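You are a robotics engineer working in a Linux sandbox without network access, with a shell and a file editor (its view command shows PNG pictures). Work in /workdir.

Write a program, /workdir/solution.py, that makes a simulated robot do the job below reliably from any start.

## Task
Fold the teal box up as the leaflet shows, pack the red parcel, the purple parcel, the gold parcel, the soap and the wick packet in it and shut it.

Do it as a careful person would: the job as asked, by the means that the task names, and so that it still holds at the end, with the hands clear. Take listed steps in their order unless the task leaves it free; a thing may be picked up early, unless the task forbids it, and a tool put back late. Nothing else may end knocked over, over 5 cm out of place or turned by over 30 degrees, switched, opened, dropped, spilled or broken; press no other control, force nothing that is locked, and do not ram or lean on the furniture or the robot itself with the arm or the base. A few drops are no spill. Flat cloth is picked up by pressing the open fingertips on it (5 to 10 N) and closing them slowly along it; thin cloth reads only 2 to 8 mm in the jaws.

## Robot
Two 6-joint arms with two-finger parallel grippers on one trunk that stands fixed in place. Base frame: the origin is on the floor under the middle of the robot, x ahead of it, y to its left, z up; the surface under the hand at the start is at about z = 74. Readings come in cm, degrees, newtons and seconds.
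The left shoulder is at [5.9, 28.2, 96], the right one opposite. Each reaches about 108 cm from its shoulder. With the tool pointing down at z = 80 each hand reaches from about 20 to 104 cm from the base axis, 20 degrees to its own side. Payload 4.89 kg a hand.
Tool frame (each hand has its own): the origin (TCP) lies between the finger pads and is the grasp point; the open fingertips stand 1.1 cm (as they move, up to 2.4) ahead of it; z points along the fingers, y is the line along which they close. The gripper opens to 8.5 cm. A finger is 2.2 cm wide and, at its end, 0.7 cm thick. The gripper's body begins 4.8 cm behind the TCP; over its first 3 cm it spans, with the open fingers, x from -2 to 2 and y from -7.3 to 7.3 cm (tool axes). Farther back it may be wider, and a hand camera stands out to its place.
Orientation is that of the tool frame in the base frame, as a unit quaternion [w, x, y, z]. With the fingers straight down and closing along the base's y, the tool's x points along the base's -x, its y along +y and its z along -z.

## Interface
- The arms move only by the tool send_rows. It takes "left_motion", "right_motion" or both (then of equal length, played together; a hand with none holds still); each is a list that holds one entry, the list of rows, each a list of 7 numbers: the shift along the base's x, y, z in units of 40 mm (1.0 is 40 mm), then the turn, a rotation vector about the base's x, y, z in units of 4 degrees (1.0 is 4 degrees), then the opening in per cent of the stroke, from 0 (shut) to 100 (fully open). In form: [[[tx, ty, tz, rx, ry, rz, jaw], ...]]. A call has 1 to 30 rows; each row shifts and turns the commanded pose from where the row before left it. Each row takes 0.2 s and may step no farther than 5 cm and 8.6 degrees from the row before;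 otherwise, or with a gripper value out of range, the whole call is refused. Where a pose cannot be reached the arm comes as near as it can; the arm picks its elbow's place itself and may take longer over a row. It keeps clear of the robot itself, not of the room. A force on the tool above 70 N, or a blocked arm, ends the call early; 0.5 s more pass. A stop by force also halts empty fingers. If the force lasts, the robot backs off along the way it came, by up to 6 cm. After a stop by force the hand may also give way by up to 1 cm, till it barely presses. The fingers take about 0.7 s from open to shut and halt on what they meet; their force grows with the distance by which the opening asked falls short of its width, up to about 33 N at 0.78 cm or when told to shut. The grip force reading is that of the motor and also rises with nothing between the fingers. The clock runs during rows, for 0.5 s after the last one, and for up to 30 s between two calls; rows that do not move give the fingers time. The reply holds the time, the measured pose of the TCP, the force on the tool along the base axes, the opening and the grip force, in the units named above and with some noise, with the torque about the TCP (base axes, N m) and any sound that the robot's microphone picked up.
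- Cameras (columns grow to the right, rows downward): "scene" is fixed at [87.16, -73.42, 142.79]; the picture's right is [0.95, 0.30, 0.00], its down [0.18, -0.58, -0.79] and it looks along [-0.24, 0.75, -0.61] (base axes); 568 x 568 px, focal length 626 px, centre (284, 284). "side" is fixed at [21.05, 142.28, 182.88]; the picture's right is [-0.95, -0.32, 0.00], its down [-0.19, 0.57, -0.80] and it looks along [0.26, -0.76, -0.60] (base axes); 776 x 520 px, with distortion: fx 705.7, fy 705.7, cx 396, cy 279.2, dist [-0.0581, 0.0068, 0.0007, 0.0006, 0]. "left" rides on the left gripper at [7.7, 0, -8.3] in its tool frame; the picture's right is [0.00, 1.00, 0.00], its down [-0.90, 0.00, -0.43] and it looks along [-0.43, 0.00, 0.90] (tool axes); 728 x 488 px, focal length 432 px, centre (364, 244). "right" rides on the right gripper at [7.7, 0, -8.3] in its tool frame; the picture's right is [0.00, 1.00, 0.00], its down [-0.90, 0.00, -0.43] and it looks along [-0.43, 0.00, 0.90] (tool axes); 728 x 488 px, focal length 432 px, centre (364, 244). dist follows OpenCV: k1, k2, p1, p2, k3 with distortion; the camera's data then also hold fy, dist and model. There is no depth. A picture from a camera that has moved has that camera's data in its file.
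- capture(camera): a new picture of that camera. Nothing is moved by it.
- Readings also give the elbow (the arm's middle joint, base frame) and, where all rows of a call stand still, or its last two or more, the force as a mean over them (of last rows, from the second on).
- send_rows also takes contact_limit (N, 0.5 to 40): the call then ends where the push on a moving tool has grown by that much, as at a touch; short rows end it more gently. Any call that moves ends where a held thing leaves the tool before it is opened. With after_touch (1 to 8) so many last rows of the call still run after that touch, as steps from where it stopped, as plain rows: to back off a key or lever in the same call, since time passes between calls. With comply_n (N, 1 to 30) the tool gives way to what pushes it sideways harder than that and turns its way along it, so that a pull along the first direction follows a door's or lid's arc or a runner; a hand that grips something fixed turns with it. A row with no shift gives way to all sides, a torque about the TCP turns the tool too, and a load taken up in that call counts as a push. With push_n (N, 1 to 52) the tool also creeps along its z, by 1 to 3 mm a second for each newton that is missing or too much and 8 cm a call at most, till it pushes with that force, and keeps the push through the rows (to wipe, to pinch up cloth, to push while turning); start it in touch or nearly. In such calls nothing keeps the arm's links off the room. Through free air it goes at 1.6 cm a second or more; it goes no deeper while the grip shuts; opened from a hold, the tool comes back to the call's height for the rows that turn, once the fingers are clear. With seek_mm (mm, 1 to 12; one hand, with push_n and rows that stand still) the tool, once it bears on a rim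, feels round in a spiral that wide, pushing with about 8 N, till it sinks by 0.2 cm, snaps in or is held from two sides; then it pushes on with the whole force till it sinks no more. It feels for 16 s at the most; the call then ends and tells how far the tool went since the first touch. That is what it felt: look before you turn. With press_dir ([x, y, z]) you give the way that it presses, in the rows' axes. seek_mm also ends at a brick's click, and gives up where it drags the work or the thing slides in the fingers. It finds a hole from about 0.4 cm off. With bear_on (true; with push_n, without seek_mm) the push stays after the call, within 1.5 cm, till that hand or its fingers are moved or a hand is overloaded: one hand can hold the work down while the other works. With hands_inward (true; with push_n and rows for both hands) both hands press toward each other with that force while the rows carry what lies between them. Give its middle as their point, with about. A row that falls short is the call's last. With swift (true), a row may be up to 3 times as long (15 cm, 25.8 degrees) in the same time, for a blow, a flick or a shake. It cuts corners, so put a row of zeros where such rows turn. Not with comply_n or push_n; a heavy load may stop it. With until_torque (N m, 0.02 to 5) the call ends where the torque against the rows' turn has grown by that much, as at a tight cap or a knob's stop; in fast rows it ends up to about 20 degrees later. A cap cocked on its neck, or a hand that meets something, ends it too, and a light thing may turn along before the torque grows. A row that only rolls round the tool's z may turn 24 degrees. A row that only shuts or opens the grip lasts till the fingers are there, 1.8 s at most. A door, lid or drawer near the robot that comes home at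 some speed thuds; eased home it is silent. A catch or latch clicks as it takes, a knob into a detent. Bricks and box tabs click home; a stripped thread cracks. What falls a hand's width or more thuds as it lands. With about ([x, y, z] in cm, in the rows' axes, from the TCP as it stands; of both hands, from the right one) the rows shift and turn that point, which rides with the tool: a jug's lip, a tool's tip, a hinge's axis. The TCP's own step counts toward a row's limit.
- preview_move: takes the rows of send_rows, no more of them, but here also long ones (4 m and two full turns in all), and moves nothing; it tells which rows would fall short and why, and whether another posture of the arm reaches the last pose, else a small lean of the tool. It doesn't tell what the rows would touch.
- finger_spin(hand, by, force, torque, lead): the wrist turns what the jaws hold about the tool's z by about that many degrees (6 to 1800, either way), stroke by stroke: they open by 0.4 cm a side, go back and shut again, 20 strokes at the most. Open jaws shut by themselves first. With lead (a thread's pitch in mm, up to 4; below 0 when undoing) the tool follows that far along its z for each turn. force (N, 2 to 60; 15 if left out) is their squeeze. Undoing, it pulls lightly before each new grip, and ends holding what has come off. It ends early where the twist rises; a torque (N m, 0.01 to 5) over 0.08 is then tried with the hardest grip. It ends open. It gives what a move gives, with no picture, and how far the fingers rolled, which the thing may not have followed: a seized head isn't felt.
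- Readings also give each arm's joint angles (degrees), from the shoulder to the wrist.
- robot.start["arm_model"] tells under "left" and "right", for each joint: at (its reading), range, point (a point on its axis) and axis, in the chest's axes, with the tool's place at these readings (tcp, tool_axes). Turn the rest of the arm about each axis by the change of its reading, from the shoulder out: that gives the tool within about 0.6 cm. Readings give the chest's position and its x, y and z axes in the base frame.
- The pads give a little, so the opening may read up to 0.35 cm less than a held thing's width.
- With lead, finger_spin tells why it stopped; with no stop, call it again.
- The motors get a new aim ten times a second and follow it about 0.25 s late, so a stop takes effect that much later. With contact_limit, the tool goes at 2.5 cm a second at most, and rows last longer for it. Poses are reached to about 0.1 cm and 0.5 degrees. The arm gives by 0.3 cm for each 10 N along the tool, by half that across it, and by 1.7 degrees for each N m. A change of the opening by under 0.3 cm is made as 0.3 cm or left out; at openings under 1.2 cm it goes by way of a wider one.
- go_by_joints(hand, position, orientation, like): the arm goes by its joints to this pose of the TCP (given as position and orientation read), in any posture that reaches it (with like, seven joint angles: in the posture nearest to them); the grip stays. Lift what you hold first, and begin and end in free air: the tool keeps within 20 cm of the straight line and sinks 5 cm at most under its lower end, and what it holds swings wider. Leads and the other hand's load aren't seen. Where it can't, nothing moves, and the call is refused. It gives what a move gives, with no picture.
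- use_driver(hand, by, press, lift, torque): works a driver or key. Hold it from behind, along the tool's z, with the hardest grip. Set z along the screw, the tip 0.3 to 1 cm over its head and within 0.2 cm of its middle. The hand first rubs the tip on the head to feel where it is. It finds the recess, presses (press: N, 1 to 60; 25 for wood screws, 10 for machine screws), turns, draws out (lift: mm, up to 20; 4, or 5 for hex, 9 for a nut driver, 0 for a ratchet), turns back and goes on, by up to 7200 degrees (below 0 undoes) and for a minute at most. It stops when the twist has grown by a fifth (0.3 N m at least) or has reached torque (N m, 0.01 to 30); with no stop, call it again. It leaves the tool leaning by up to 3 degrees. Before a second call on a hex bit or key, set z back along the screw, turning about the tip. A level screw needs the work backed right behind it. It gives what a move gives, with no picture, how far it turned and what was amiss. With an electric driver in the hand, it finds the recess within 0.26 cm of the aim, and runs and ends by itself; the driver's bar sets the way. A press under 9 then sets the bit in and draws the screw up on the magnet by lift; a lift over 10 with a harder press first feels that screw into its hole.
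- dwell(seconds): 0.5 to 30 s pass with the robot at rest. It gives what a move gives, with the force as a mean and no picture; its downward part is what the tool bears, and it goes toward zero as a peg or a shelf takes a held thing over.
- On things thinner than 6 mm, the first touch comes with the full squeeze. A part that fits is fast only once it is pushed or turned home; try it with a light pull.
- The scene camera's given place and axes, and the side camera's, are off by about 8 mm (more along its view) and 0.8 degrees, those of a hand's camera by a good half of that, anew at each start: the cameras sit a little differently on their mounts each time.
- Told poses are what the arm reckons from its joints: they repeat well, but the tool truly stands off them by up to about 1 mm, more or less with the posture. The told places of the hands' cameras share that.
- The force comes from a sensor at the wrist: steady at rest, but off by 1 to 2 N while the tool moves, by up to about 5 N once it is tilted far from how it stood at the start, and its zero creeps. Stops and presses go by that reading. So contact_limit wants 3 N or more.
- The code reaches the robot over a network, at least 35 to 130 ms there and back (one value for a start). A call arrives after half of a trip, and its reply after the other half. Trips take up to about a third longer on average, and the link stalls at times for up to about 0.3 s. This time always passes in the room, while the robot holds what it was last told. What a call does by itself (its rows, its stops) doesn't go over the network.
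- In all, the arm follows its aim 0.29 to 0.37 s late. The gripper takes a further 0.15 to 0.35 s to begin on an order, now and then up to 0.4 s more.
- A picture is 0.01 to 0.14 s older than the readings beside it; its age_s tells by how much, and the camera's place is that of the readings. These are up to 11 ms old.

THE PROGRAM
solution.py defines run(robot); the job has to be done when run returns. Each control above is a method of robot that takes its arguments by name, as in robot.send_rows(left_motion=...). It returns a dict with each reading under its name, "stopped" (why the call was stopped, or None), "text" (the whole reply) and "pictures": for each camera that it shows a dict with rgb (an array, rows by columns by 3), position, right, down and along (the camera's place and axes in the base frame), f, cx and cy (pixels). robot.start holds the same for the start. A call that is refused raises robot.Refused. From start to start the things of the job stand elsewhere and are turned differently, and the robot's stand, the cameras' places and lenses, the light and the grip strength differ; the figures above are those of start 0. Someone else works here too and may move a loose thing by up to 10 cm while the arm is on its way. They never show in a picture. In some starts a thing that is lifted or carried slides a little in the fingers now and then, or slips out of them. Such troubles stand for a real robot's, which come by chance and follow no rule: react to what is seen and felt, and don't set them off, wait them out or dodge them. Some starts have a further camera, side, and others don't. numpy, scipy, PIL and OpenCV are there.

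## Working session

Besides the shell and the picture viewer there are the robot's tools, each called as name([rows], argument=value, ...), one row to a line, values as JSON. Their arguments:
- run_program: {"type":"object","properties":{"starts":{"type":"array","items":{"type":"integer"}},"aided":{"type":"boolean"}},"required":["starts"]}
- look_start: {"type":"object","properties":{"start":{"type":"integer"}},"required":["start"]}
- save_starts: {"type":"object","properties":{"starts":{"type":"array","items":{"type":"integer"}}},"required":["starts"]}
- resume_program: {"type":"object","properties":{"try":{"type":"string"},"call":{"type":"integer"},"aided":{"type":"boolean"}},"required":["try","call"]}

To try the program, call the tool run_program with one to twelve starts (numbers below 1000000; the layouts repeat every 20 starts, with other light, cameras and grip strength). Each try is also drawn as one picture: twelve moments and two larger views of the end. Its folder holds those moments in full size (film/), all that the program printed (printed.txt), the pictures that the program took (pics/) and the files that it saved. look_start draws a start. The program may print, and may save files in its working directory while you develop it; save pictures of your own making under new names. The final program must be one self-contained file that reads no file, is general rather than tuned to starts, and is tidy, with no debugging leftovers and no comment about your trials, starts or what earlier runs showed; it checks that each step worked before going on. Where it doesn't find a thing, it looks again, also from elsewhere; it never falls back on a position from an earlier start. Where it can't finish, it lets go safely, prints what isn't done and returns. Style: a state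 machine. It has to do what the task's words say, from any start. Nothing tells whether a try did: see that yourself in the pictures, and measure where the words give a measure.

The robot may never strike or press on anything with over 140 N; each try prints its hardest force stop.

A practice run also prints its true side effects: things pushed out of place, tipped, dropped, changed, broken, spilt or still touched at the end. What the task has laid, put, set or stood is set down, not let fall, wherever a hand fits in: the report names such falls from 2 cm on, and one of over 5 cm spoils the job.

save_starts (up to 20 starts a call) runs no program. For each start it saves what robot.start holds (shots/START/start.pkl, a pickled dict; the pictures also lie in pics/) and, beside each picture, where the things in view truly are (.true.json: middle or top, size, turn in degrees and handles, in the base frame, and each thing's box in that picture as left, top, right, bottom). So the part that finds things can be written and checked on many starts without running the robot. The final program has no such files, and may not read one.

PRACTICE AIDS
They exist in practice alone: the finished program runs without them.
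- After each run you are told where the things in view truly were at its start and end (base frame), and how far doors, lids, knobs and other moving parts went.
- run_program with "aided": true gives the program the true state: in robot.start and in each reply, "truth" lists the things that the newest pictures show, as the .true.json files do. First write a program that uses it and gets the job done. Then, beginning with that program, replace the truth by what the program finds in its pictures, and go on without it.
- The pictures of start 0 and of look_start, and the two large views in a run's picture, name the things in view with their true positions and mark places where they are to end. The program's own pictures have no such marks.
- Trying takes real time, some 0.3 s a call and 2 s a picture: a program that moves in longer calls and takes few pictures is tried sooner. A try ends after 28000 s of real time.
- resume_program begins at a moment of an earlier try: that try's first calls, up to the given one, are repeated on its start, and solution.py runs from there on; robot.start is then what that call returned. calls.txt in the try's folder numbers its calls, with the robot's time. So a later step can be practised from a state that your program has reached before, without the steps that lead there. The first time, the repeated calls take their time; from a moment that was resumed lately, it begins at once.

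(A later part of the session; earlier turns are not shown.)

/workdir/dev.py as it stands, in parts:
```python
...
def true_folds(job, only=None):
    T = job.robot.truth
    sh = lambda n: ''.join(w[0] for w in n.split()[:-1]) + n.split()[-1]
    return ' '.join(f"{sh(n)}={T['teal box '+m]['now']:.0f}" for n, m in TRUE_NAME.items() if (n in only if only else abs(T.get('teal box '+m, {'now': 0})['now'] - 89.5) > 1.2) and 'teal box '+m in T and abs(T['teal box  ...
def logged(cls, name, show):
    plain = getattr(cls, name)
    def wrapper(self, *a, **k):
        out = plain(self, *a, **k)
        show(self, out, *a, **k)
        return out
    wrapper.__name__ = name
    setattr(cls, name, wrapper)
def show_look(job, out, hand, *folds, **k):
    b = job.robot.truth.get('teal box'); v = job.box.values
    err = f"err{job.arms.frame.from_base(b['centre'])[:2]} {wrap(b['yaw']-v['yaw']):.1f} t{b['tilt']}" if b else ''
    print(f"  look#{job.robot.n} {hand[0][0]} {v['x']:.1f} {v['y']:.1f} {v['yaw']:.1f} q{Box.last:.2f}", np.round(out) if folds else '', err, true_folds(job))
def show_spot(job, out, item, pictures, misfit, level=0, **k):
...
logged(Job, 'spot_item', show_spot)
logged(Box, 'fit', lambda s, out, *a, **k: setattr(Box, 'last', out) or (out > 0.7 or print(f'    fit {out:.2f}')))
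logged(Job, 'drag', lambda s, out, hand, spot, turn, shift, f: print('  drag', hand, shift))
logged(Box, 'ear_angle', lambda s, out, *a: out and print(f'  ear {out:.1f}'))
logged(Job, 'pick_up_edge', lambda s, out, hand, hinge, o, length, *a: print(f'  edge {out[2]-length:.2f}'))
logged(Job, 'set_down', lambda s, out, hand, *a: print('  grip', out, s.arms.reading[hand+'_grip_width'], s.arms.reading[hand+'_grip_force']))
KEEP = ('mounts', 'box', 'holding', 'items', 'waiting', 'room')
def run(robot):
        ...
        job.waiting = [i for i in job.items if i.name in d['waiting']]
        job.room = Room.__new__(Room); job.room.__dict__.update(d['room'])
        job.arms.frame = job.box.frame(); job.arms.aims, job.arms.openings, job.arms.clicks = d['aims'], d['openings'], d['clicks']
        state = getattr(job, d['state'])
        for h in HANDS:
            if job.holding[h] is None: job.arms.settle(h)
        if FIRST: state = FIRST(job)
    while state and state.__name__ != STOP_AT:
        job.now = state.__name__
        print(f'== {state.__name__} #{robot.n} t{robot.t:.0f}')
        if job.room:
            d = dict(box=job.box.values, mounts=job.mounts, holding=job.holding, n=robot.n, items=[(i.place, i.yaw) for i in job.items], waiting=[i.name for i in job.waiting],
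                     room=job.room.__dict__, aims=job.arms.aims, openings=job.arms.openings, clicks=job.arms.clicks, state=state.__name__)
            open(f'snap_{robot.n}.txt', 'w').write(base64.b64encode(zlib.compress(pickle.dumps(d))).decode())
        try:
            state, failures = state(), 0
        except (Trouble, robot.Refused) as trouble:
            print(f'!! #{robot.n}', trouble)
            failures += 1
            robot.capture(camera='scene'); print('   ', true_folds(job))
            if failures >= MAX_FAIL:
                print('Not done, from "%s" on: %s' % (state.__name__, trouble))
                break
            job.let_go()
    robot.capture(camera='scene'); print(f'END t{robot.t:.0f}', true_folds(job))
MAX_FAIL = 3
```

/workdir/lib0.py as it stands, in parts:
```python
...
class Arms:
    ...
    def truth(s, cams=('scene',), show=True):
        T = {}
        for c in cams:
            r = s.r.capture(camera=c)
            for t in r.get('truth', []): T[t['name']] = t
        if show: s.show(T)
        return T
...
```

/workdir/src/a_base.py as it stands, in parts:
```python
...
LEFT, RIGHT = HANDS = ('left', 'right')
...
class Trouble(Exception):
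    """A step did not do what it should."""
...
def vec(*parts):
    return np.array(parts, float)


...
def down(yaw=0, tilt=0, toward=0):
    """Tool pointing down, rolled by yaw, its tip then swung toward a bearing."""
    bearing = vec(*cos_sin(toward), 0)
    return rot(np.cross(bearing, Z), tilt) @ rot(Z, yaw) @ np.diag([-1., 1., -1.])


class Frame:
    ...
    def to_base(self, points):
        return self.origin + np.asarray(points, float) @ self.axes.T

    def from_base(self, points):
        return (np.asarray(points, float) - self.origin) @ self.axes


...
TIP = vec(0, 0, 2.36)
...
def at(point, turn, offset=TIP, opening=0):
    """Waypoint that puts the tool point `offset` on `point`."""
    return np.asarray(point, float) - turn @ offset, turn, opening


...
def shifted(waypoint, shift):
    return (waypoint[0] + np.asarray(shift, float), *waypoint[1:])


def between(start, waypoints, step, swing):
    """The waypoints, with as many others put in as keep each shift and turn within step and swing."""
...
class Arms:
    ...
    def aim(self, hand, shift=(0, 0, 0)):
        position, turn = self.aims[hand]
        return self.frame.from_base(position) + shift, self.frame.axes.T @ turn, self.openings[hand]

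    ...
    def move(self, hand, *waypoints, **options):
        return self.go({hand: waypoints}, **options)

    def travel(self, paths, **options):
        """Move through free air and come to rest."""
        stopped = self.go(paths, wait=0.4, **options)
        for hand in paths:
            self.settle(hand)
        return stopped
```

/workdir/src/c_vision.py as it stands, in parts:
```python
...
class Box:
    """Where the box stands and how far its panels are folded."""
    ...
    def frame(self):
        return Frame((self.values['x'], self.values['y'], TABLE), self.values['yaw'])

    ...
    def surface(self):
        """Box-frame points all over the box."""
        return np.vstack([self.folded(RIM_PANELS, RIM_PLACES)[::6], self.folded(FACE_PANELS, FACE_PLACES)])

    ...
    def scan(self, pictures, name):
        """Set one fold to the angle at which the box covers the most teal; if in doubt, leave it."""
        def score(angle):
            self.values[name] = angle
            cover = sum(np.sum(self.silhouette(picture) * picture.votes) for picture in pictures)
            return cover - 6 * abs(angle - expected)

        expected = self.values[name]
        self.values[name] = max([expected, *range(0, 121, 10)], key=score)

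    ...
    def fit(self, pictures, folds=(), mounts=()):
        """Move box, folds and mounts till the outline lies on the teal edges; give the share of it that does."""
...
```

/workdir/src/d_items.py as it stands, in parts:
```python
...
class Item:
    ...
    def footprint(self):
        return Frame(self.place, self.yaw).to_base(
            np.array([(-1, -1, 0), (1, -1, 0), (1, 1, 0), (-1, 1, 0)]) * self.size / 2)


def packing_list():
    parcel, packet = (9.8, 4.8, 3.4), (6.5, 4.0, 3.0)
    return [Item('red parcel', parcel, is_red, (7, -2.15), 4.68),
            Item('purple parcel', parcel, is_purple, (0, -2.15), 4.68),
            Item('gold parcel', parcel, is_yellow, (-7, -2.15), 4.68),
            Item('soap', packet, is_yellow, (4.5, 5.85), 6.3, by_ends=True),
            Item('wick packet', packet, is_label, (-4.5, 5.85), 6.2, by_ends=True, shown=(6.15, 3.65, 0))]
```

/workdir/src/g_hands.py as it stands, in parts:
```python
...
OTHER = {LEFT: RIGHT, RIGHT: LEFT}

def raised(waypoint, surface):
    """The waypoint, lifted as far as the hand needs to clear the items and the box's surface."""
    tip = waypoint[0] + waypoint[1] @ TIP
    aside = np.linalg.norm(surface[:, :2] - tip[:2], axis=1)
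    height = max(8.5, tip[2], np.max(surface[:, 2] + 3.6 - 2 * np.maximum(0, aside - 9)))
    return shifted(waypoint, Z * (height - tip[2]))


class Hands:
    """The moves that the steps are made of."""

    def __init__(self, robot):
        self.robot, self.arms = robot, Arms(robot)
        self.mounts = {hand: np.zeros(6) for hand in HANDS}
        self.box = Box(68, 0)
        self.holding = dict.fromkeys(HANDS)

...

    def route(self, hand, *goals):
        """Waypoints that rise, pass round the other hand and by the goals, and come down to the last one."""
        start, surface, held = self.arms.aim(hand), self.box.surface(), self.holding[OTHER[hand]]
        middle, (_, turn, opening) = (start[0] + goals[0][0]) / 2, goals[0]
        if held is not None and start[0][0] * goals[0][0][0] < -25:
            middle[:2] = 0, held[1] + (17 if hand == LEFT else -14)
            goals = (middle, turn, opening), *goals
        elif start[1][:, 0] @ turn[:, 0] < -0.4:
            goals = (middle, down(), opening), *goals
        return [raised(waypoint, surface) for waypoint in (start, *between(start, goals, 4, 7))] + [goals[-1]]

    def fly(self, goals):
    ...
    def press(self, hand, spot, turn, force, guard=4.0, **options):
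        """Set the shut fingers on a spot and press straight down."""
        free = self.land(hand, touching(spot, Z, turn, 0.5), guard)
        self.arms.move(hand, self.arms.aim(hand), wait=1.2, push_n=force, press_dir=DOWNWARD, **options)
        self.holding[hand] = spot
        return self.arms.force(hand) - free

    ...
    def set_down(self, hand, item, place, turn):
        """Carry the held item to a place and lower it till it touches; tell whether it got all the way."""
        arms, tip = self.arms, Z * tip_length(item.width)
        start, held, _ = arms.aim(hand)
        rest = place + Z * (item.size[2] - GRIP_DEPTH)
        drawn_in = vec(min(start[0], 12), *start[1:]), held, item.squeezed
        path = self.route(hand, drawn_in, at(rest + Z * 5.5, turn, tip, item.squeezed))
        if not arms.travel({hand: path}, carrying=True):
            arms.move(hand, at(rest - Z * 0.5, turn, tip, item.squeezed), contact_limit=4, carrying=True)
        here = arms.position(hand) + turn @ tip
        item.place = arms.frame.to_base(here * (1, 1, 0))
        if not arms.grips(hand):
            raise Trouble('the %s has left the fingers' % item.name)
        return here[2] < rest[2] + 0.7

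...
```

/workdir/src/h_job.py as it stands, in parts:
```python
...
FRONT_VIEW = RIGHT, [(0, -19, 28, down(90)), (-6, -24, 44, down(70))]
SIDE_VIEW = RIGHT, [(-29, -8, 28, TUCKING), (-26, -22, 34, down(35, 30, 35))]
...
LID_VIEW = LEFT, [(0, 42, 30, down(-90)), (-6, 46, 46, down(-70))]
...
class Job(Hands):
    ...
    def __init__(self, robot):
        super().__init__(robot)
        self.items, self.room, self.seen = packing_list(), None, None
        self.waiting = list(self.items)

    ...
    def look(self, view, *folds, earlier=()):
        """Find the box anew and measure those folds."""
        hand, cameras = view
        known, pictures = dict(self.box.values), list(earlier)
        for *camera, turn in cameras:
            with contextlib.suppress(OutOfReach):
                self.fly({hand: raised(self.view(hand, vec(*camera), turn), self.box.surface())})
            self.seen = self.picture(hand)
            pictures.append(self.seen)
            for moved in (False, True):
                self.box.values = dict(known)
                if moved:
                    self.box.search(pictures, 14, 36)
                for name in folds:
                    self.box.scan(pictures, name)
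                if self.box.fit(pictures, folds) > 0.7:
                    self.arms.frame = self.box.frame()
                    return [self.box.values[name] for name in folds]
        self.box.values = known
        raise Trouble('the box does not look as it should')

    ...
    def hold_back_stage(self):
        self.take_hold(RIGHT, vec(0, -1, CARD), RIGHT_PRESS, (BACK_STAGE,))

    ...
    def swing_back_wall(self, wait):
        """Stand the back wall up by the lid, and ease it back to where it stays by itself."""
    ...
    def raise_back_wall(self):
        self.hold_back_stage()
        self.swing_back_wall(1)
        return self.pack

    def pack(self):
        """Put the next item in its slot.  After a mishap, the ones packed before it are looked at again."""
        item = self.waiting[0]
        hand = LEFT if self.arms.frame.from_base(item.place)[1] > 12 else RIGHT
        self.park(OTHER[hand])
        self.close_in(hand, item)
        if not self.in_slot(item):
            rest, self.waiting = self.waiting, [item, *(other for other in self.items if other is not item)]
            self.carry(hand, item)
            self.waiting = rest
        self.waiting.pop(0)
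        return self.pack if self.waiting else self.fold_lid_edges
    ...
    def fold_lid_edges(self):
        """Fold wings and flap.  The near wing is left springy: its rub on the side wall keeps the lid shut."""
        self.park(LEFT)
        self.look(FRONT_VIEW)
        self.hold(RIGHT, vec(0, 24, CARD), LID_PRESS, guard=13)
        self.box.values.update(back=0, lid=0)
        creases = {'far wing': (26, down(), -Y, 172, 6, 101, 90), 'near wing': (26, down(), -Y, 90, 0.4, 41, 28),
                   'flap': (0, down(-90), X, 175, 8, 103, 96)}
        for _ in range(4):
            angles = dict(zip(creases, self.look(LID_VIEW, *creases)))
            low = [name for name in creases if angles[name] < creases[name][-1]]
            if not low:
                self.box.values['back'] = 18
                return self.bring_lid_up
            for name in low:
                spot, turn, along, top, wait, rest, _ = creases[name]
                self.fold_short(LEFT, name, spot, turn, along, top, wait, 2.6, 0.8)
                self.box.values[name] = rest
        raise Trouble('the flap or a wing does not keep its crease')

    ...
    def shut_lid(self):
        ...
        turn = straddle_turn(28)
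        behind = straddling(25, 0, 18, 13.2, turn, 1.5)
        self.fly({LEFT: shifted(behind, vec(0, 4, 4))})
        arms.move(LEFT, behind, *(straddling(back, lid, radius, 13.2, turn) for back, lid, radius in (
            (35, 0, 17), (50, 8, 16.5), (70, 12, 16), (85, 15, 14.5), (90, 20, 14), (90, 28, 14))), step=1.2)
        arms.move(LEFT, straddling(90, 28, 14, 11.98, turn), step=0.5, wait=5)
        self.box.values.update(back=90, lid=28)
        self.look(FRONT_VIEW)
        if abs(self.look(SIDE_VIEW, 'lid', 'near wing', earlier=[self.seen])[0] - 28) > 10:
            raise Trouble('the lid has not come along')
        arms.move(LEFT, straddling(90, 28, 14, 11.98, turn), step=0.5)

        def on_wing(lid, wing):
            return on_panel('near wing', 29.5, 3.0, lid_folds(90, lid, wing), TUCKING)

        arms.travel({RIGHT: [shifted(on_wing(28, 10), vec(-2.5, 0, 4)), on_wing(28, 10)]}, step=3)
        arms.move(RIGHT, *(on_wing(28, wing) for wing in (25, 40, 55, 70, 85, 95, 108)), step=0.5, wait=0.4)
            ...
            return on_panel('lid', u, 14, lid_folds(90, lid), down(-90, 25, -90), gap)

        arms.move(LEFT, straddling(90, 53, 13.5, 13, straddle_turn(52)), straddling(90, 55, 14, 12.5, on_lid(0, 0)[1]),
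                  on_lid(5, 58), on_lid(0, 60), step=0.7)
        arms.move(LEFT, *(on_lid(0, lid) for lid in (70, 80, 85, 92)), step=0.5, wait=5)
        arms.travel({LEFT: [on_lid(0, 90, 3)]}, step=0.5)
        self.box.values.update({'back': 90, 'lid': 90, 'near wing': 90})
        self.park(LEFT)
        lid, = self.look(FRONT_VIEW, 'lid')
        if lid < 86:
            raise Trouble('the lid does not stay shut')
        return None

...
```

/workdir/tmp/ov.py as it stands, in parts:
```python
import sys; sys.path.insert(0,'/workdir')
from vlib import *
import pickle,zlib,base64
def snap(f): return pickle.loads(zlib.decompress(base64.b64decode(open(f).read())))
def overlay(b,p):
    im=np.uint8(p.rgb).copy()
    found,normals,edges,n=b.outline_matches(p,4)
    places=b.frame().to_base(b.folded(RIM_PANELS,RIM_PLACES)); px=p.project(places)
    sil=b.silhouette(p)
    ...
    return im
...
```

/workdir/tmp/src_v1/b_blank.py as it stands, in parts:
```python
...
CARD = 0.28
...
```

View /workdir/tmp/s.png

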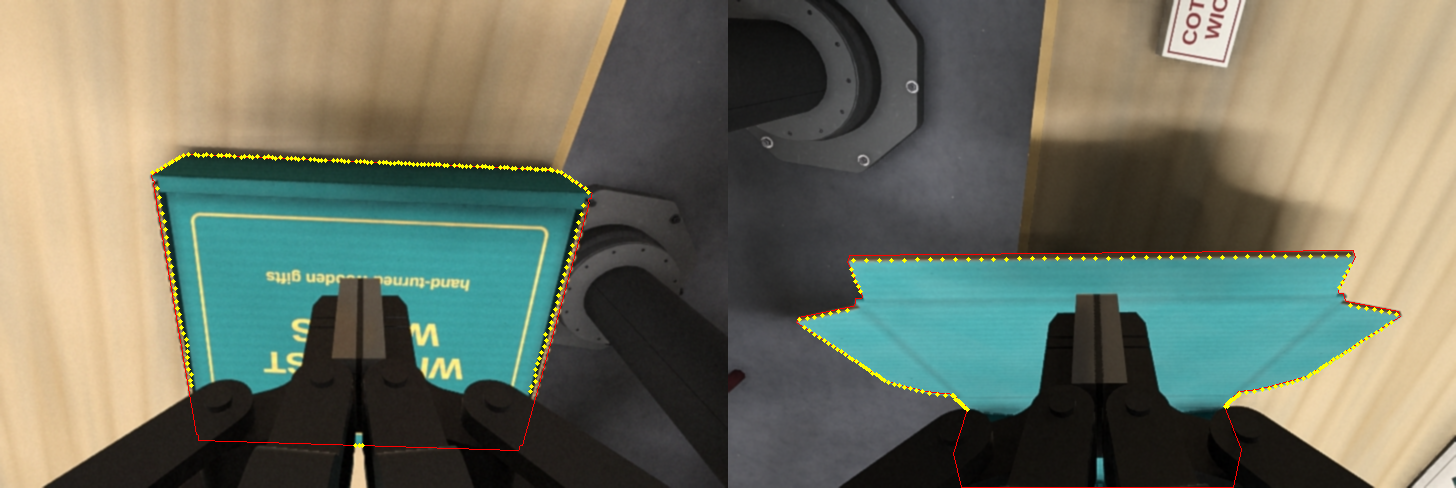

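```bash
cd /workdir
python3 - <<'E'
p='src/g_hands.py'; s=open(p).read()
a=s.index("def raised("); b=s.index("class Hands:")
s=s[:a]+'''def raised(waypoint, surface, least=8.5):
    """The waypoint, with the fingertips lifted to the least height and clear of the surface points."""
    tip = waypoint[0] + waypoint[1] @ TIP
    aside = np.linalg.norm(surface[:, :2] - tip[:2], axis=1)
    height = max(least, tip[2], np.max(surface[:, 2] + 3.4 - 2 * np.maximum(0, aside - 9)))
    return shifted(waypoint, Z * (height - tip[2]))


'''+s[b:]
s=s.replace('''    def route(self, hand, *goals):''','''    def route(self, hand, *goals, least=8.5):''')
s=s.replace("start, surface, held = self.arms.aim(hand), self.box.surface(), self.holding[OTHER[hand]]","start, held = self.arms.aim(hand), self.holding[OTHER[hand]]")
s=s.replace('''        return [raised(waypoint, surface) for waypoint in (start, *between(start, goals, 4, 7))] + [goals[-1]]
''','''        surface = np.vstack([self.box.surface(), *(self.arms.frame.from_base(item.footprint()) + Z * item.size[2]
                                                   for item in self.items if item.place is not None)])
        return [raised(waypoint, surface, least) for waypoint in (start, *between(start, goals, 4, 7))] + [goals[-1]]
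''')
s=s.replace("self.box = Box(68, 0)\n        self.holding","self.box, self.items = Box(68, 0), packing_list()\n        self.holding")
s=s.replace('''        path = self.route(hand, drawn_in, at(rest + Z * 5.5, turn, tip, item.squeezed))
''','''        item.place = None
        path = self.route(hand, drawn_in, at(rest + Z * 5.5, turn, tip, item.squeezed), least=4)
        item.place = arms.frame.to_base(start * (1, 1, 0))
''')
s=s.replace('''"""Carry the held item to a place and lower it till it touches; tell whether it got all the way."""''','''"""Carry the held item low to a place and lower it till it touches; tell whether it got all the way."""''')
open(p,'w').write(s)

p='src/c_vision.py'; s=open(p).read()
s=s.replace("*range(0, 121, 10)]","*range(0, 121, 5)]")
open(p,'w').write(s)

p='src/h_job.py'; s=open(p).read()
s=s.replace("self.items, self.room, self.seen = packing_list(), None, None\n        self.waiting = list(self.items)","self.waiting, self.room, self.seen = list(self.items), None, None")
s=s.replace("self.box.fit(pictures, folds) > 0.7","self.box.fit(pictures, folds) > 0.6")
s=s.replace('''        self.swing_back_wall(1)
        return self.pack
''','''        self.swing_back_wall(1)
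        return self.lay_lid_open

    def lay_lid_open(self):
        """The back wall sags till the lid is shut; laid flat, the lid is out of the way of the packing."""
        self.hold_back_stage()
        self.press(LEFT, vec(0, 25, CARD), down(0, 10, 90), 8, guard=12)
        self.arms.move(LEFT, self.arms.aim(LEFT), wait=5)
        self.box.values['back'] = 0
        self.arms.travel({LEFT: [self.arms.aim(LEFT, Z * 12)]}, step=2)
        if self.look(LID_VIEW, 'back')[0] > 15:
            raise Trouble('the lid does not stay open')
        return self.pack
''')
s=s.replace("LID_PRESS, guard=13)","LID_PRESS, guard=7)")
s=s.replace("                self.box.values['back'] = 18\n","")
s=s.replace("""        if abs(self.look(SIDE_VIEW, 'lid', 'near wing', earlier=[self.seen])[0] - 28) > 10:""","""        if abs(sum(self.look(SIDE_VIEW, 'back', 'lid', earlier=[self.seen])) - 118) > 10:""")
s=s.replace("""        lid, = self.look(FRONT_VIEW, 'lid')
        if lid < 86:
""","""        self.look(FRONT_VIEW, 'back', 'lid', 'near wing')
        back, lid, wing = self.look(SIDE_VIEW, 'back', 'lid', 'near wing', earlier=[self.seen])
        if back + lid < 177 or wing < 80:
""")
open(p,'w').write(s)
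p='dev.py'; s=open(p).read()
s=s.replace("if out > 0.7 or","if out > 0.6 or").replace("(out > 0.7 or","(out > 0.6 or")
s=s.replace("""def show_look(job, out, hand, *folds, **k):
    b = job.robot.truth.get('teal box'); v = job.box.values
""","""def show_look(job, out, hand, *folds, **k):
    b = job.robot.truth.get('teal box'); v = job.box.values
    if not folds and Box.last > 0.85 and (not b or np.linalg.norm(job.arms.frame.from_base(b['centre'])[:2]) < 0.25): return
""")
s=s.replace("""err, true_folds(job))""","""err, true_folds(job, folds))""")
s=s.replace("""logged(Job, 'pick_up_edge', lambda s, out, hand, hinge, o, length, *a: print(f'  edge {out[2]-length:.2f}'))""","""logged(Job, 'pick_up_edge', lambda s, out, hand, hinge, o, length, *a: abs(out[2]-length+0.08) > 0.2 and print(f'  edge {out[2]-length:.2f}'))""")
s=s.replace("lambda s, out, *a: out and print(f'  ear {out:.1f}')","lambda s, out, *a: out and print(f'  ear {out:.0f}', end='')")
s=s.replace("    robot.capture(camera='scene'); print(f'END","    robot.dwell(seconds=30); robot.capture(camera='scene'); print(f'END")
s=s.replace("        job.now = state.__name__\n        print(f'== {state.__name__} #{robot.n} t{robot.t:.0f}')","        job.now = state.__name__\n        print(f'== {state.__name__} #{robot.n}', end=' ')")
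s=s.replace("""print('  grip', out, s.arms.reading[hand+'_grip_width'], s.arms.reading[hand+'_grip_force'])""","""print('grip', out, s.arms.reading[hand+'_grip_force'], end=' ')""")
open(p,'w').write(s)
E
bash fakeall.sh | grep  'BAD\|rror'; echo "MAX_FAIL=2" > tmp/opts.py; ./build.sh dev
```

```text
1395 solution.py
```

run_program(starts=[47,55,50], aided=true)

```text
start 47: the program ran to its end; ended at 451 s after 160 calls; force stops 0; side effects: gift red broken; picture: runs/044_start47/film.png
truly, at the start (base frame, cm): teal box middle [58.5, -14.7, 74.1], turned 19.0 degrees; red parcel middle [71.7, -40.2, 75.7], turned -59.0 degrees; teal box inside top [58.5, -14.5, 74.3], turned 19.0 degrees; purple parcel middle [45.8, -44.7, 75.7], turned 35.0 degrees; gold parcel middle [42.8, 33.1, 75.7], turned 163.0 degrees; soap middle [62.1, -52.1, 75.5], turned -76.0 degrees; wick packet middle [71.6, 16.5, 75.5], turned 32.0 degrees; teal box lid middle [50.4, 8.7, 74.1], turned to 0.0 degrees (shut 90.0, open 0.0); teal box right lid wing middle [63.2, 13.5, 74.1], turned to 0.0 degrees (shut 90.0, open 0.0); teal box lid flap middle [46.6, 19.7, 74.1], turned to 0.0 degrees (shut 90.0, open 0.0); teal box back wall middle [54.4, -2.7, 74.1], turned to -0.0 degrees (shut 90.0, open 0.0); teal box right back ear middle [68.2, 2.0, 74.1], turned to 0.0 degrees (shut 90.0, open 0.0); teal box left lid wing middle [37.4, 4.5, 74.1], turned to 0.0 degrees (shut 90.0, open 0.0); teal box left back ear middle [40.6, -7.6, 74.1], turned to 0.0 degrees (shut 90.0, open 0.0); teal box inner wall middle [64.5, -31.8, 74.1], turned to 0.0 degrees (shut 90.0, open 0.0); teal box left front ear middle [48.9, -31.5, 74.1], turned to 0.0 degrees (shut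 90.0, open 0.0)
truly, at the end (base frame, cm): teal box middle [65.1, -24.2, 74.1], turned 20.0 degrees; red parcel middle [71.5, -40.3, 75.7], turned -59.0 degrees; teal box inside top [65.1, -24.1, 74.3], turned 20.0 degrees; purple parcel middle [45.8, -44.7, 75.7], turned 35.0 degrees; gold parcel middle [42.8, 33.1, 75.7], turned 163.0 degrees; soap middle [62.1, -52.1, 75.5], turned -76.0 degrees; wick packet middle [71.6, 16.5, 75.5], turned 32.0 degrees; teal box front wall middle [68.7, -33.8, 76.6], turned to 89.4 degrees (shut 90.0, open 0.0); teal box wall top middle [68.6, -33.5, 79.1], turned to 83.8 degrees (shut 90.0, open 0.0); teal box inner wall middle [68.4, -33.1, 76.7], turned to 95.3 degrees (shut 90.0, open 0.0); teal box right front ear middle [77.2, -30.2, 76.6], turned to 89.6 degrees (shut 90.0, open 0.0); teal box left front ear middle [59.9, -36.7, 76.6], turned to 89.6 degrees (shut 90.0, open 0.0); teal box right side middle [76.6, -20.0, 76.6], turned to 89.3 degrees (shut 90.0, open 0.0); teal box left side middle [53.7, -28.4, 76.6], turned to 89.9 degrees (shut 90.0, open 0.0); teal box right back ear middle [70.7, -12.0, 76.6], turned to 96.3 degrees (shut 90.0, open 0.0); teal box left back ear middle [53.0, -18.6, 76.6], turned to 96.2 degrees (shut 90.0, open 0.0)
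truly, parts that move: teal box lid turns from 90 (shut) to 0 (open) degrees: 0 at the start, -2.7 to 10.3 on the way, -0.6 at the end; teal box right lid wing turns from 90 (shut) to 0 (open) degrees: 0 at the start, 0 to 0 on the way, 0 at the end; teal box lid flap turns from 90 (shut) to 0 (open) degrees: 0 at the start, 0 to 2 on the way, 1.4 at the end; teal box back wall turns from 90 (shut) to 0 (open) degrees: -0 at the start, -0.7 to 90.6 on the way, 0.6 at the end; teal box right back ear turns from 90 (shut) to 0 (open) degrees: 0 at the start, -27.9 to 163.2 on the way, 96.3 at the end; teal box left lid wing turns from 90 (shut) to 0 (open) degrees: 0 at the start, 0 to 0.1 on the way, 0.1 at the end; teal box left back ear turns from 90 (shut) to 0 (open) degrees: 0 at the start, -43.2 to 163.1 on the way, 96.2 at the end; teal box inner wall turns from 90 (shut) to 0 (open) degrees: 0 at the start, 0 to 105.8 on the way, 95.3 at the end
== survey #0 == fold_sides #9   drag left [-0.29  2.22  0.  ]
  look#25 r 57.5 -12.8 18.8 q0.99 [0. 1.] err[ 0.14 -0.11] 0.2 t0 
  look#47 r 57.8 -12.7 19.3 q0.79 [87. 91.] err[ 0.05 -0.12] -0.3 t0 fside=87 nside=89
== fold_front_ears #47   look#61 r 57.8 -12.8 19.3 q0.83  err[ 0.1  -0.07] -0.3 t0 fside=83 nside=84 ffear=87 nfear=88 fbear=-13 nbear=-22
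  ear 86  ear 88== fold_front_wall #61 == seat_front_wall #81   look#83 r 57.7 -12.6 19.1 q0.80 [90.] err[ 0.05 -0.08] -0.1 t0 front=90
    #85 ['heard: click, click']
== fold_back_ears #86   drag right [  2.35 -11.42   0.  ]
  ear 98  ear 98== raise_back_wall #114   look#116 l 64.9 -23.9 20.6 q0.99 [-0.] err[ 0.04 -0.08] 0.4 t0 
  look#128 l 65.0 -24.3 20.3 q0.93 [31.] err[ 0.14 -0.09] -0.3 t0 back=31
== lay_lid_open #128   look#136 l 65.1 -24.2 20.4 q0.99 [-0.] err[ 0.09 -0.09] -0.4 t0 
== pack #136 !! #147 the fingers missed the red parcel
    top=84 inner=95 fbear=96 nbear=96
== pack #149 !! #157 the fingers missed the red parcel
    top=84 inner=95 fbear=96 nbear=96
Not done, from "pack" on: the fingers missed the red parcel
END t451 top=84 inner=95 fbear=96 nbear=96

start 55: the program ran to its end; ended at 815 s after 293 calls; force stops 0; side effects: none; picture: runs/044_start55/film.png
truly, at the start (base frame, cm): teal box middle [65.8, -12.6, 74.1], turned -11.0 degrees; red parcel middle [56.9, -39.1, 75.7], turned -24.0 degrees; teal box inside top [65.9, -12.4, 74.3], turned -11.0 degrees; purple parcel middle [62.7, -50.4, 75.7], turned -152.0 degrees; gold parcel middle [82.9, 30.8, 75.7], turned 180.0 degrees; soap middle [83.8, -41.1, 75.5], turned -144.0 degrees; wick packet middle [50.2, 21.6, 75.5], turned -39.0 degrees; teal box left lid wing middle [57.3, 14.7, 74.1], turned to 0.0 degrees (shut 90.0, open 0.0); teal box lid middle [70.6, 11.7, 74.1], turned to 0.0 degrees (shut 90.0, open 0.0); teal box left back ear middle [53.9, 2.6, 74.1], turned to 0.0 degrees (shut 90.0, open 0.0); teal box lid flap middle [72.9, 23.1, 74.1], turned to 0.0 degrees (shut 90.0, open 0.0); teal box back wall middle [68.3, -0.2, 74.1], turned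 to -0.0 degrees (shut 90.0, open 0.0); teal box inner wall middle [62.3, -30.4, 74.1], turned to 0.0 degrees (shut 90.0, open 0.0); teal box wall top middle [62.8, -27.7, 74.1], turned to -0.0 degrees (shut 90.0, open 0.0); teal box right lid wing middle [84.0, 9.4, 74.1], turned to 0.0 degrees (shut 90.0, open 0.0); teal box front wall middle [63.4, -25.0, 74.1], turned to -0.0 degrees (shut 90.0, open 0.0)
truly, at the end (base frame, cm): teal box middle [59.6, -18.1, 74.1], turned -21.0 degrees; red parcel middle [65.3, -22.5, 76.0], turned -112.0 degrees; teal box inside top [59.7, -17.9, 74.3], turned -21.0 degrees; purple parcel middle [58.8, -20.0, 76.0], turned -111.0 degrees; gold parcel middle [52.2, -17.4, 76.0], turned -111.0 degrees; soap middle [65.9, -14.0, 75.8], turned 159.0 degrees; wick packet middle [57.4, -11.0, 75.8], turned -21.0 degrees; teal box left front ear middle [47.5, -24.1, 76.6], turned to 89.6 degrees (shut 90.0, open 0.0); teal box left lid wing middle [48.6, -13.8, 76.9], turned to 87.8 degrees (shut 90.0, open 0.0); teal box left side middle [48.2, -13.8, 76.6], turned to 89.4 degrees (shut 90.0, open 0.0); teal box wall top middle [56.2, -27.3, 79.1], turned to 82.6 degrees (shut 90.0, open 0.0); teal box lid middle [59.8, -17.7, 78.8], turned to 90.6 degrees (shut 90.0, open 0.0); teal box inner wall middle [56.3, -27.0, 76.7], turned to 96.5 degrees (shut 90.0, open 0.0); teal box lid flap middle [56.6, -26.3, 76.6], turned to 102.6 degrees (shut 90.0, open 0.0); teal box front wall middle [56.0, -27.6, 76.6], turned to 89.5 degrees (shut 90.0, open 0.0); teal box left back ear middle [54.1, -5.9, 76.6], turned to 96.3 degrees (shut 90.0, open 0.0)
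truly, parts that move: teal box left lid wing turns from 90 (shut) to 0 (open) degrees: 0 at the start, 0 to 93.1 on the way, 87.8 at the end; teal box lid turns from 90 (shut) to 0 (open) degrees: 0 at the start, -2.7 to 90.6 on the way, 90.6 at the end; teal box left back ear turns from 90 (shut) to 0 (open) degrees: 0 at the start, -41.4 to 163 on the way, 96.3 at the end; teal box lid flap turns from 90 (shut) to 0 (open) degrees: 0 at the start, 0 to 172 on the way, 102.6 at the end; teal box back wall turns from 90 (shut) to 0 (open) degrees: -0 at the start, -0.1 to 90.7 on the way, 90.7 at the end; teal box inner wall turns from 90 (shut) to 0 (open) degrees: 0 at the start, 0 to 107.4 on the way, 96.5 at the end; teal box wall top turns from 90 (shut) to 0 (open) degrees: -0 at the start, -0 to 97.6 on the way, 82.6 at the end; teal box right lid wing turns from 90 (shut) to 0 (open) degrees: 0 at the start, 0 to 168.3 on the way, 99.4 at the end
== survey #0 == fold_sides #9   look#18 r 65.7 -12.5 -11.3 q1.00 [1. 1.] err[ 0.12 -0.13] 0.3 t0 
  look#40 r 66.0 -12.4 -11.2 q1.00 [88. 90.] err[ 0.07 -0.14] 0.2 t0 fside=87 nside=89
== fold_front_ears #40   ear 87  ear 89== fold_front_wall #54 == seat_front_wall #73   look#75 r 65.9 -12.5 -11.6 q1.00 [90.] err[ 0.1  -0.12] 0.6 t0 front=90
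    #77 ['heard: click, click']
== fold_back_ears #78   drag right [-2.15 -4.52  0.  ]
  drag right [-2.87 -0.88  0.  ]
  ear 99  ear 98== raise_back_wall #113   look#115 l 60.0 -16.5 -18.2 q0.99 [0.] err[ 0.06 -0.13] 0.2 t0 
  look#127 l 59.9 -16.6 -18.4 q1.00 [31.] err[ 0.08 -0.06] 0.4 t0 back=32
== lay_lid_open #127   look#135 l 60.0 -16.5 -18.4 q0.99 [0.] err[ 0.06 -0.18] 0.4 t0 
== pack #135 grip True 7.5 == pack #150 grip True 7.5 == pack #164 grip True 7.8 == pack #178 grip True 20.0 == pack #192 grip True 9.5 == fold_lid_edges #206   look#215 l 60.0 -16.5 -18.4 q1.00 [ 1. -0. -1.] err[ 0.02 -0.08] 0.4 t0 flap=1
  look#244 l 60.0 -16.5 -18.5 q0.97 [100.  44. 121.] err[ 0.13 -0.18] -0.5 t0 fwing=100 nwing=42 flap=103
== bring_lid_up #244   look#254 l 60.0 -16.5 -18.6 q0.99 [0.] err[ 0.15 -0.2 ] -0.4 t0 
  look#265 l 59.9 -16.7 -19.2 q0.75 [36.] err[ 0.28 -0.09] 0.2 t0 
== shut_lid #265   look#274 r 60.1 -16.9 -19.1 q0.89 [91. 27.] err[-0.01 -0.03] 0.1 t0 lid=27 back=91
  look#289 r 59.5 -18.0 -20.9 q0.97 [112.  74.  90.] err[ 0.1 -0.1] -0.1 t0 lid=91
  look#291 r 59.5 -18.0 -20.8 q0.82 [104.  75.  90.] err[ 0.1 -0.1] -0.2 t0 nwing=88 lid=91
END t815 nwing=88 flap=103 top=83 inner=96 nbear=96

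start 50: the program ran to its end; ended at 824 s after 294 calls; force stops 0; side effects: none; picture: runs/044_start50/film.png
truly, at the start (base frame, cm): teal box middle [73.7, -3.0, 74.1], turned 16.0 degrees; red parcel middle [57.7, -40.6, 75.7], turned -128.0 degrees; teal box inside top [73.7, -2.9, 74.3], turned 16.0 degrees; purple parcel middle [82.1, -36.2, 75.7], turned 82.0 degrees; gold parcel middle [59.3, 46.1, 75.7], turned -11.0 degrees; soap middle [97.5, -24.4, 75.5], turned -169.0 degrees; wick packet middle [82.8, 48.3, 75.5], turned 136.0 degrees; teal box left lid wing middle [53.6, 17.2, 74.1], turned to 0.0 degrees (shut 90.0, open 0.0); teal box left back ear middle [56.2, 4.9, 74.1], turned to 0.0 degrees (shut 90.0, open 0.0); teal box lid middle [66.8, 20.7, 74.1], turned to 0.0 degrees (shut 90.0, open 0.0); teal box lid flap middle [63.6, 31.9, 74.1], turned to 0.0 degrees (shut 90.0, open 0.0); teal box back wall middle [70.2, 9.1, 74.1], turned to -0.0 degrees (shut 90.0, open 0.0); teal box left front ear middle [63.3, -19.4, 74.1], turned to 0.0 degrees (shut 90.0, open 0.0); teal box left side middle [59.7, -7.1, 74.1], turned to 0.0 degrees (shut 90.0, open 0.0); teal box right lid wing middle [79.8, 24.8, 74.1], turned to 0.0 degrees (shut 90.0, open 0.0); teal box inner wall middle [78.8, -20.5, 74.1], turned to 0.0 degrees (shut 90.0, open 0.0)
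truly, at the end (base frame, cm): teal box middle [68.7, -7.7, 74.1], turned 14.0 degrees; red parcel middle [76.0, -7.9, 76.0], turned -76.0 degrees; purple parcel middle [69.3, -9.7, 76.0], turned 104.0 degrees; gold parcel middle [62.4, -11.2, 76.0], turned -76.0 degrees; soap middle [71.6, -0.9, 75.8], turned -166.0 degrees; wick packet middle [63.0, -3.2, 75.8], turned -166.0 degrees; teal box left front ear middle [62.2, -19.5, 76.6], turned to 89.6 degrees (shut 90.0, open 0.0); teal box left lid wing middle [57.3, -10.4, 76.8], turned to 87.8 degrees (shut 90.0, open 0.0); teal box left side middle [56.9, -10.7, 76.6], turned to 89.5 degrees (shut 90.0, open 0.0); teal box wall top middle [71.1, -17.2, 79.1], turned to 84.5 degrees (shut 90.0, open 0.0); teal box lid middle [68.6, -7.2, 78.8], turned to 90.9 degrees (shut 90.0, open 0.0); teal box inner wall middle [71.0, -16.8, 76.7], turned to 94.6 degrees (shut 90.0, open 0.0); teal box front wall middle [71.2, -17.5, 76.6], turned to 89.4 degrees (shut 90.0, open 0.0); teal box lid flap middle [70.9, -16.1, 76.5], turned to 102.7 degrees (shut 90.0, open 0.0); teal box left back ear middle [57.2, -0.8, 76.6], turned to 96.8 degrees (shut 90.0, open 0.0); teal box back wall middle [66.2, 2.1, 76.6], turned to 90.7 degrees (shut 90.0, open 0.0)
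truly, parts that move: teal box left lid wing turns from 90 (shut) to 0 (open) degrees: 0 at the start, 0 to 87.8 on the way, 87.8 at the end; teal box left back ear turns from 90 (shut) to 0 (open) degrees: 0 at the start, -43.1 to 163 on the way, 96.8 at the end; teal box lid turns from 90 (shut) to 0 (open) degrees: 0 at the start, -2.7 to 90.9 on the way, 90.9 at the end; teal box lid flap turns from 90 (shut) to 0 (open) degrees: 0 at the start, 0 to 172 on the way, 102.7 at the end; teal box back wall turns from 90 (shut) to 0 (open) degrees: -0 at the start, -1 to 90.8 on the way, 90.7 at the end; teal box left front ear turns from 90 (shut) to 0 (open) degrees: 0 at the start, -43.1 to 150.2 on the way, 89.6 at the end; teal box left side turns from 90 (shut) to 0 (open) degrees: 0 at the start, 0 to 150.3 on the way, 89.5 at the end; teal box right lid wing turns from 90 (shut) to 0 (open) degrees: 0 at the start, 0 to 169.8 on the way, 100.3 at the end
== survey #0 == fold_sides #9   drag left [-6.6  -1.22  0.  ]
  drag left [-1.92  0.57  0.  ]
  look#32 r 68.0 -6.0 16.4 q1.00 [1. 0.] err[-0.04  0.06] -0.4 t0 
  look#54 r 68.2 -5.9 16.3 q0.99 [87. 90.] err[ 0.01 -0.03] -0.3 t0 fside=87 nside=89
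== fold_front_ears #54   ear 88  ear 89== fold_front_wall #68 == seat_front_wall #87   look#89 r 68.3 -6.0 16.1 q0.99 [89.] err[ 0.02 -0.04] -0.1 t0 front=90
    #91 ['heard: click, click']
== fold_back_ears #92   ear 100  ear 98== raise_back_wall #113   look#115 l 68.3 -5.9 16.0 q1.00 [-0.] err[-0.05 -0.06] 0.0 t0 
  look#127 l 68.4 -6.2 15.5 q0.89 [31.] err[0.01 0.11] 0.5 t0 back=32
== lay_lid_open #127   look#135 l 68.4 -6.0 15.7 q1.00 [-0.] err[-0.05 -0.05] 0.3 t0 
== pack #135 grip True 5.0 == pack #150 grip True 4.4 == pack #164 grip True 3.4 == pack #178 grip True 15.1 == pack #192   spot#197 wick True [28.86 48.49] -60 err[-0.26 -0.16] 0 z75.5
grip True 5.7 == fold_lid_edges #206   look#215 l 68.4 -6.1 15.6 q0.99 [ 0. -1. -1.] err[-0.06 -0.03] 0.4 t0 flap=1
  look#244 l 68.4 -6.3 15.1 q0.99 [102.  45. 116.] err[ 0.04 -0.03] -0.1 t0 fwing=100 nwing=42 flap=103
== bring_lid_up #244   look#254 l 68.3 -6.2 15.3 q0.99 [0.] err[-0.05 -0.05] -0.3 t0 
  look#266 l 68.3 -6.8 14.9 q0.77 [36.] err[ 0.16 -0.02] 0.1 t0 
== shut_lid #266   look#275 r 68.6 -6.8 15.0 q0.91 [91. 27.] err[-0.06  0.  ] 0.0 t0 lid=28 back=91
  look#290 r 68.7 -7.7 14.2 q0.84 [114.  69.  90.] err[-0.03 -0.02] -0.2 t0 nwing=88 lid=91
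  look#292 r 68.7 -7.7 14.1 q0.68 [110.  79.  90.] err[-0.02 -0.01] -0.1 t0 nwing=88 lid=91
END t824 nwing=88 flap=103 lid=91 back=91 top=84 inner=95 nbear=97
```

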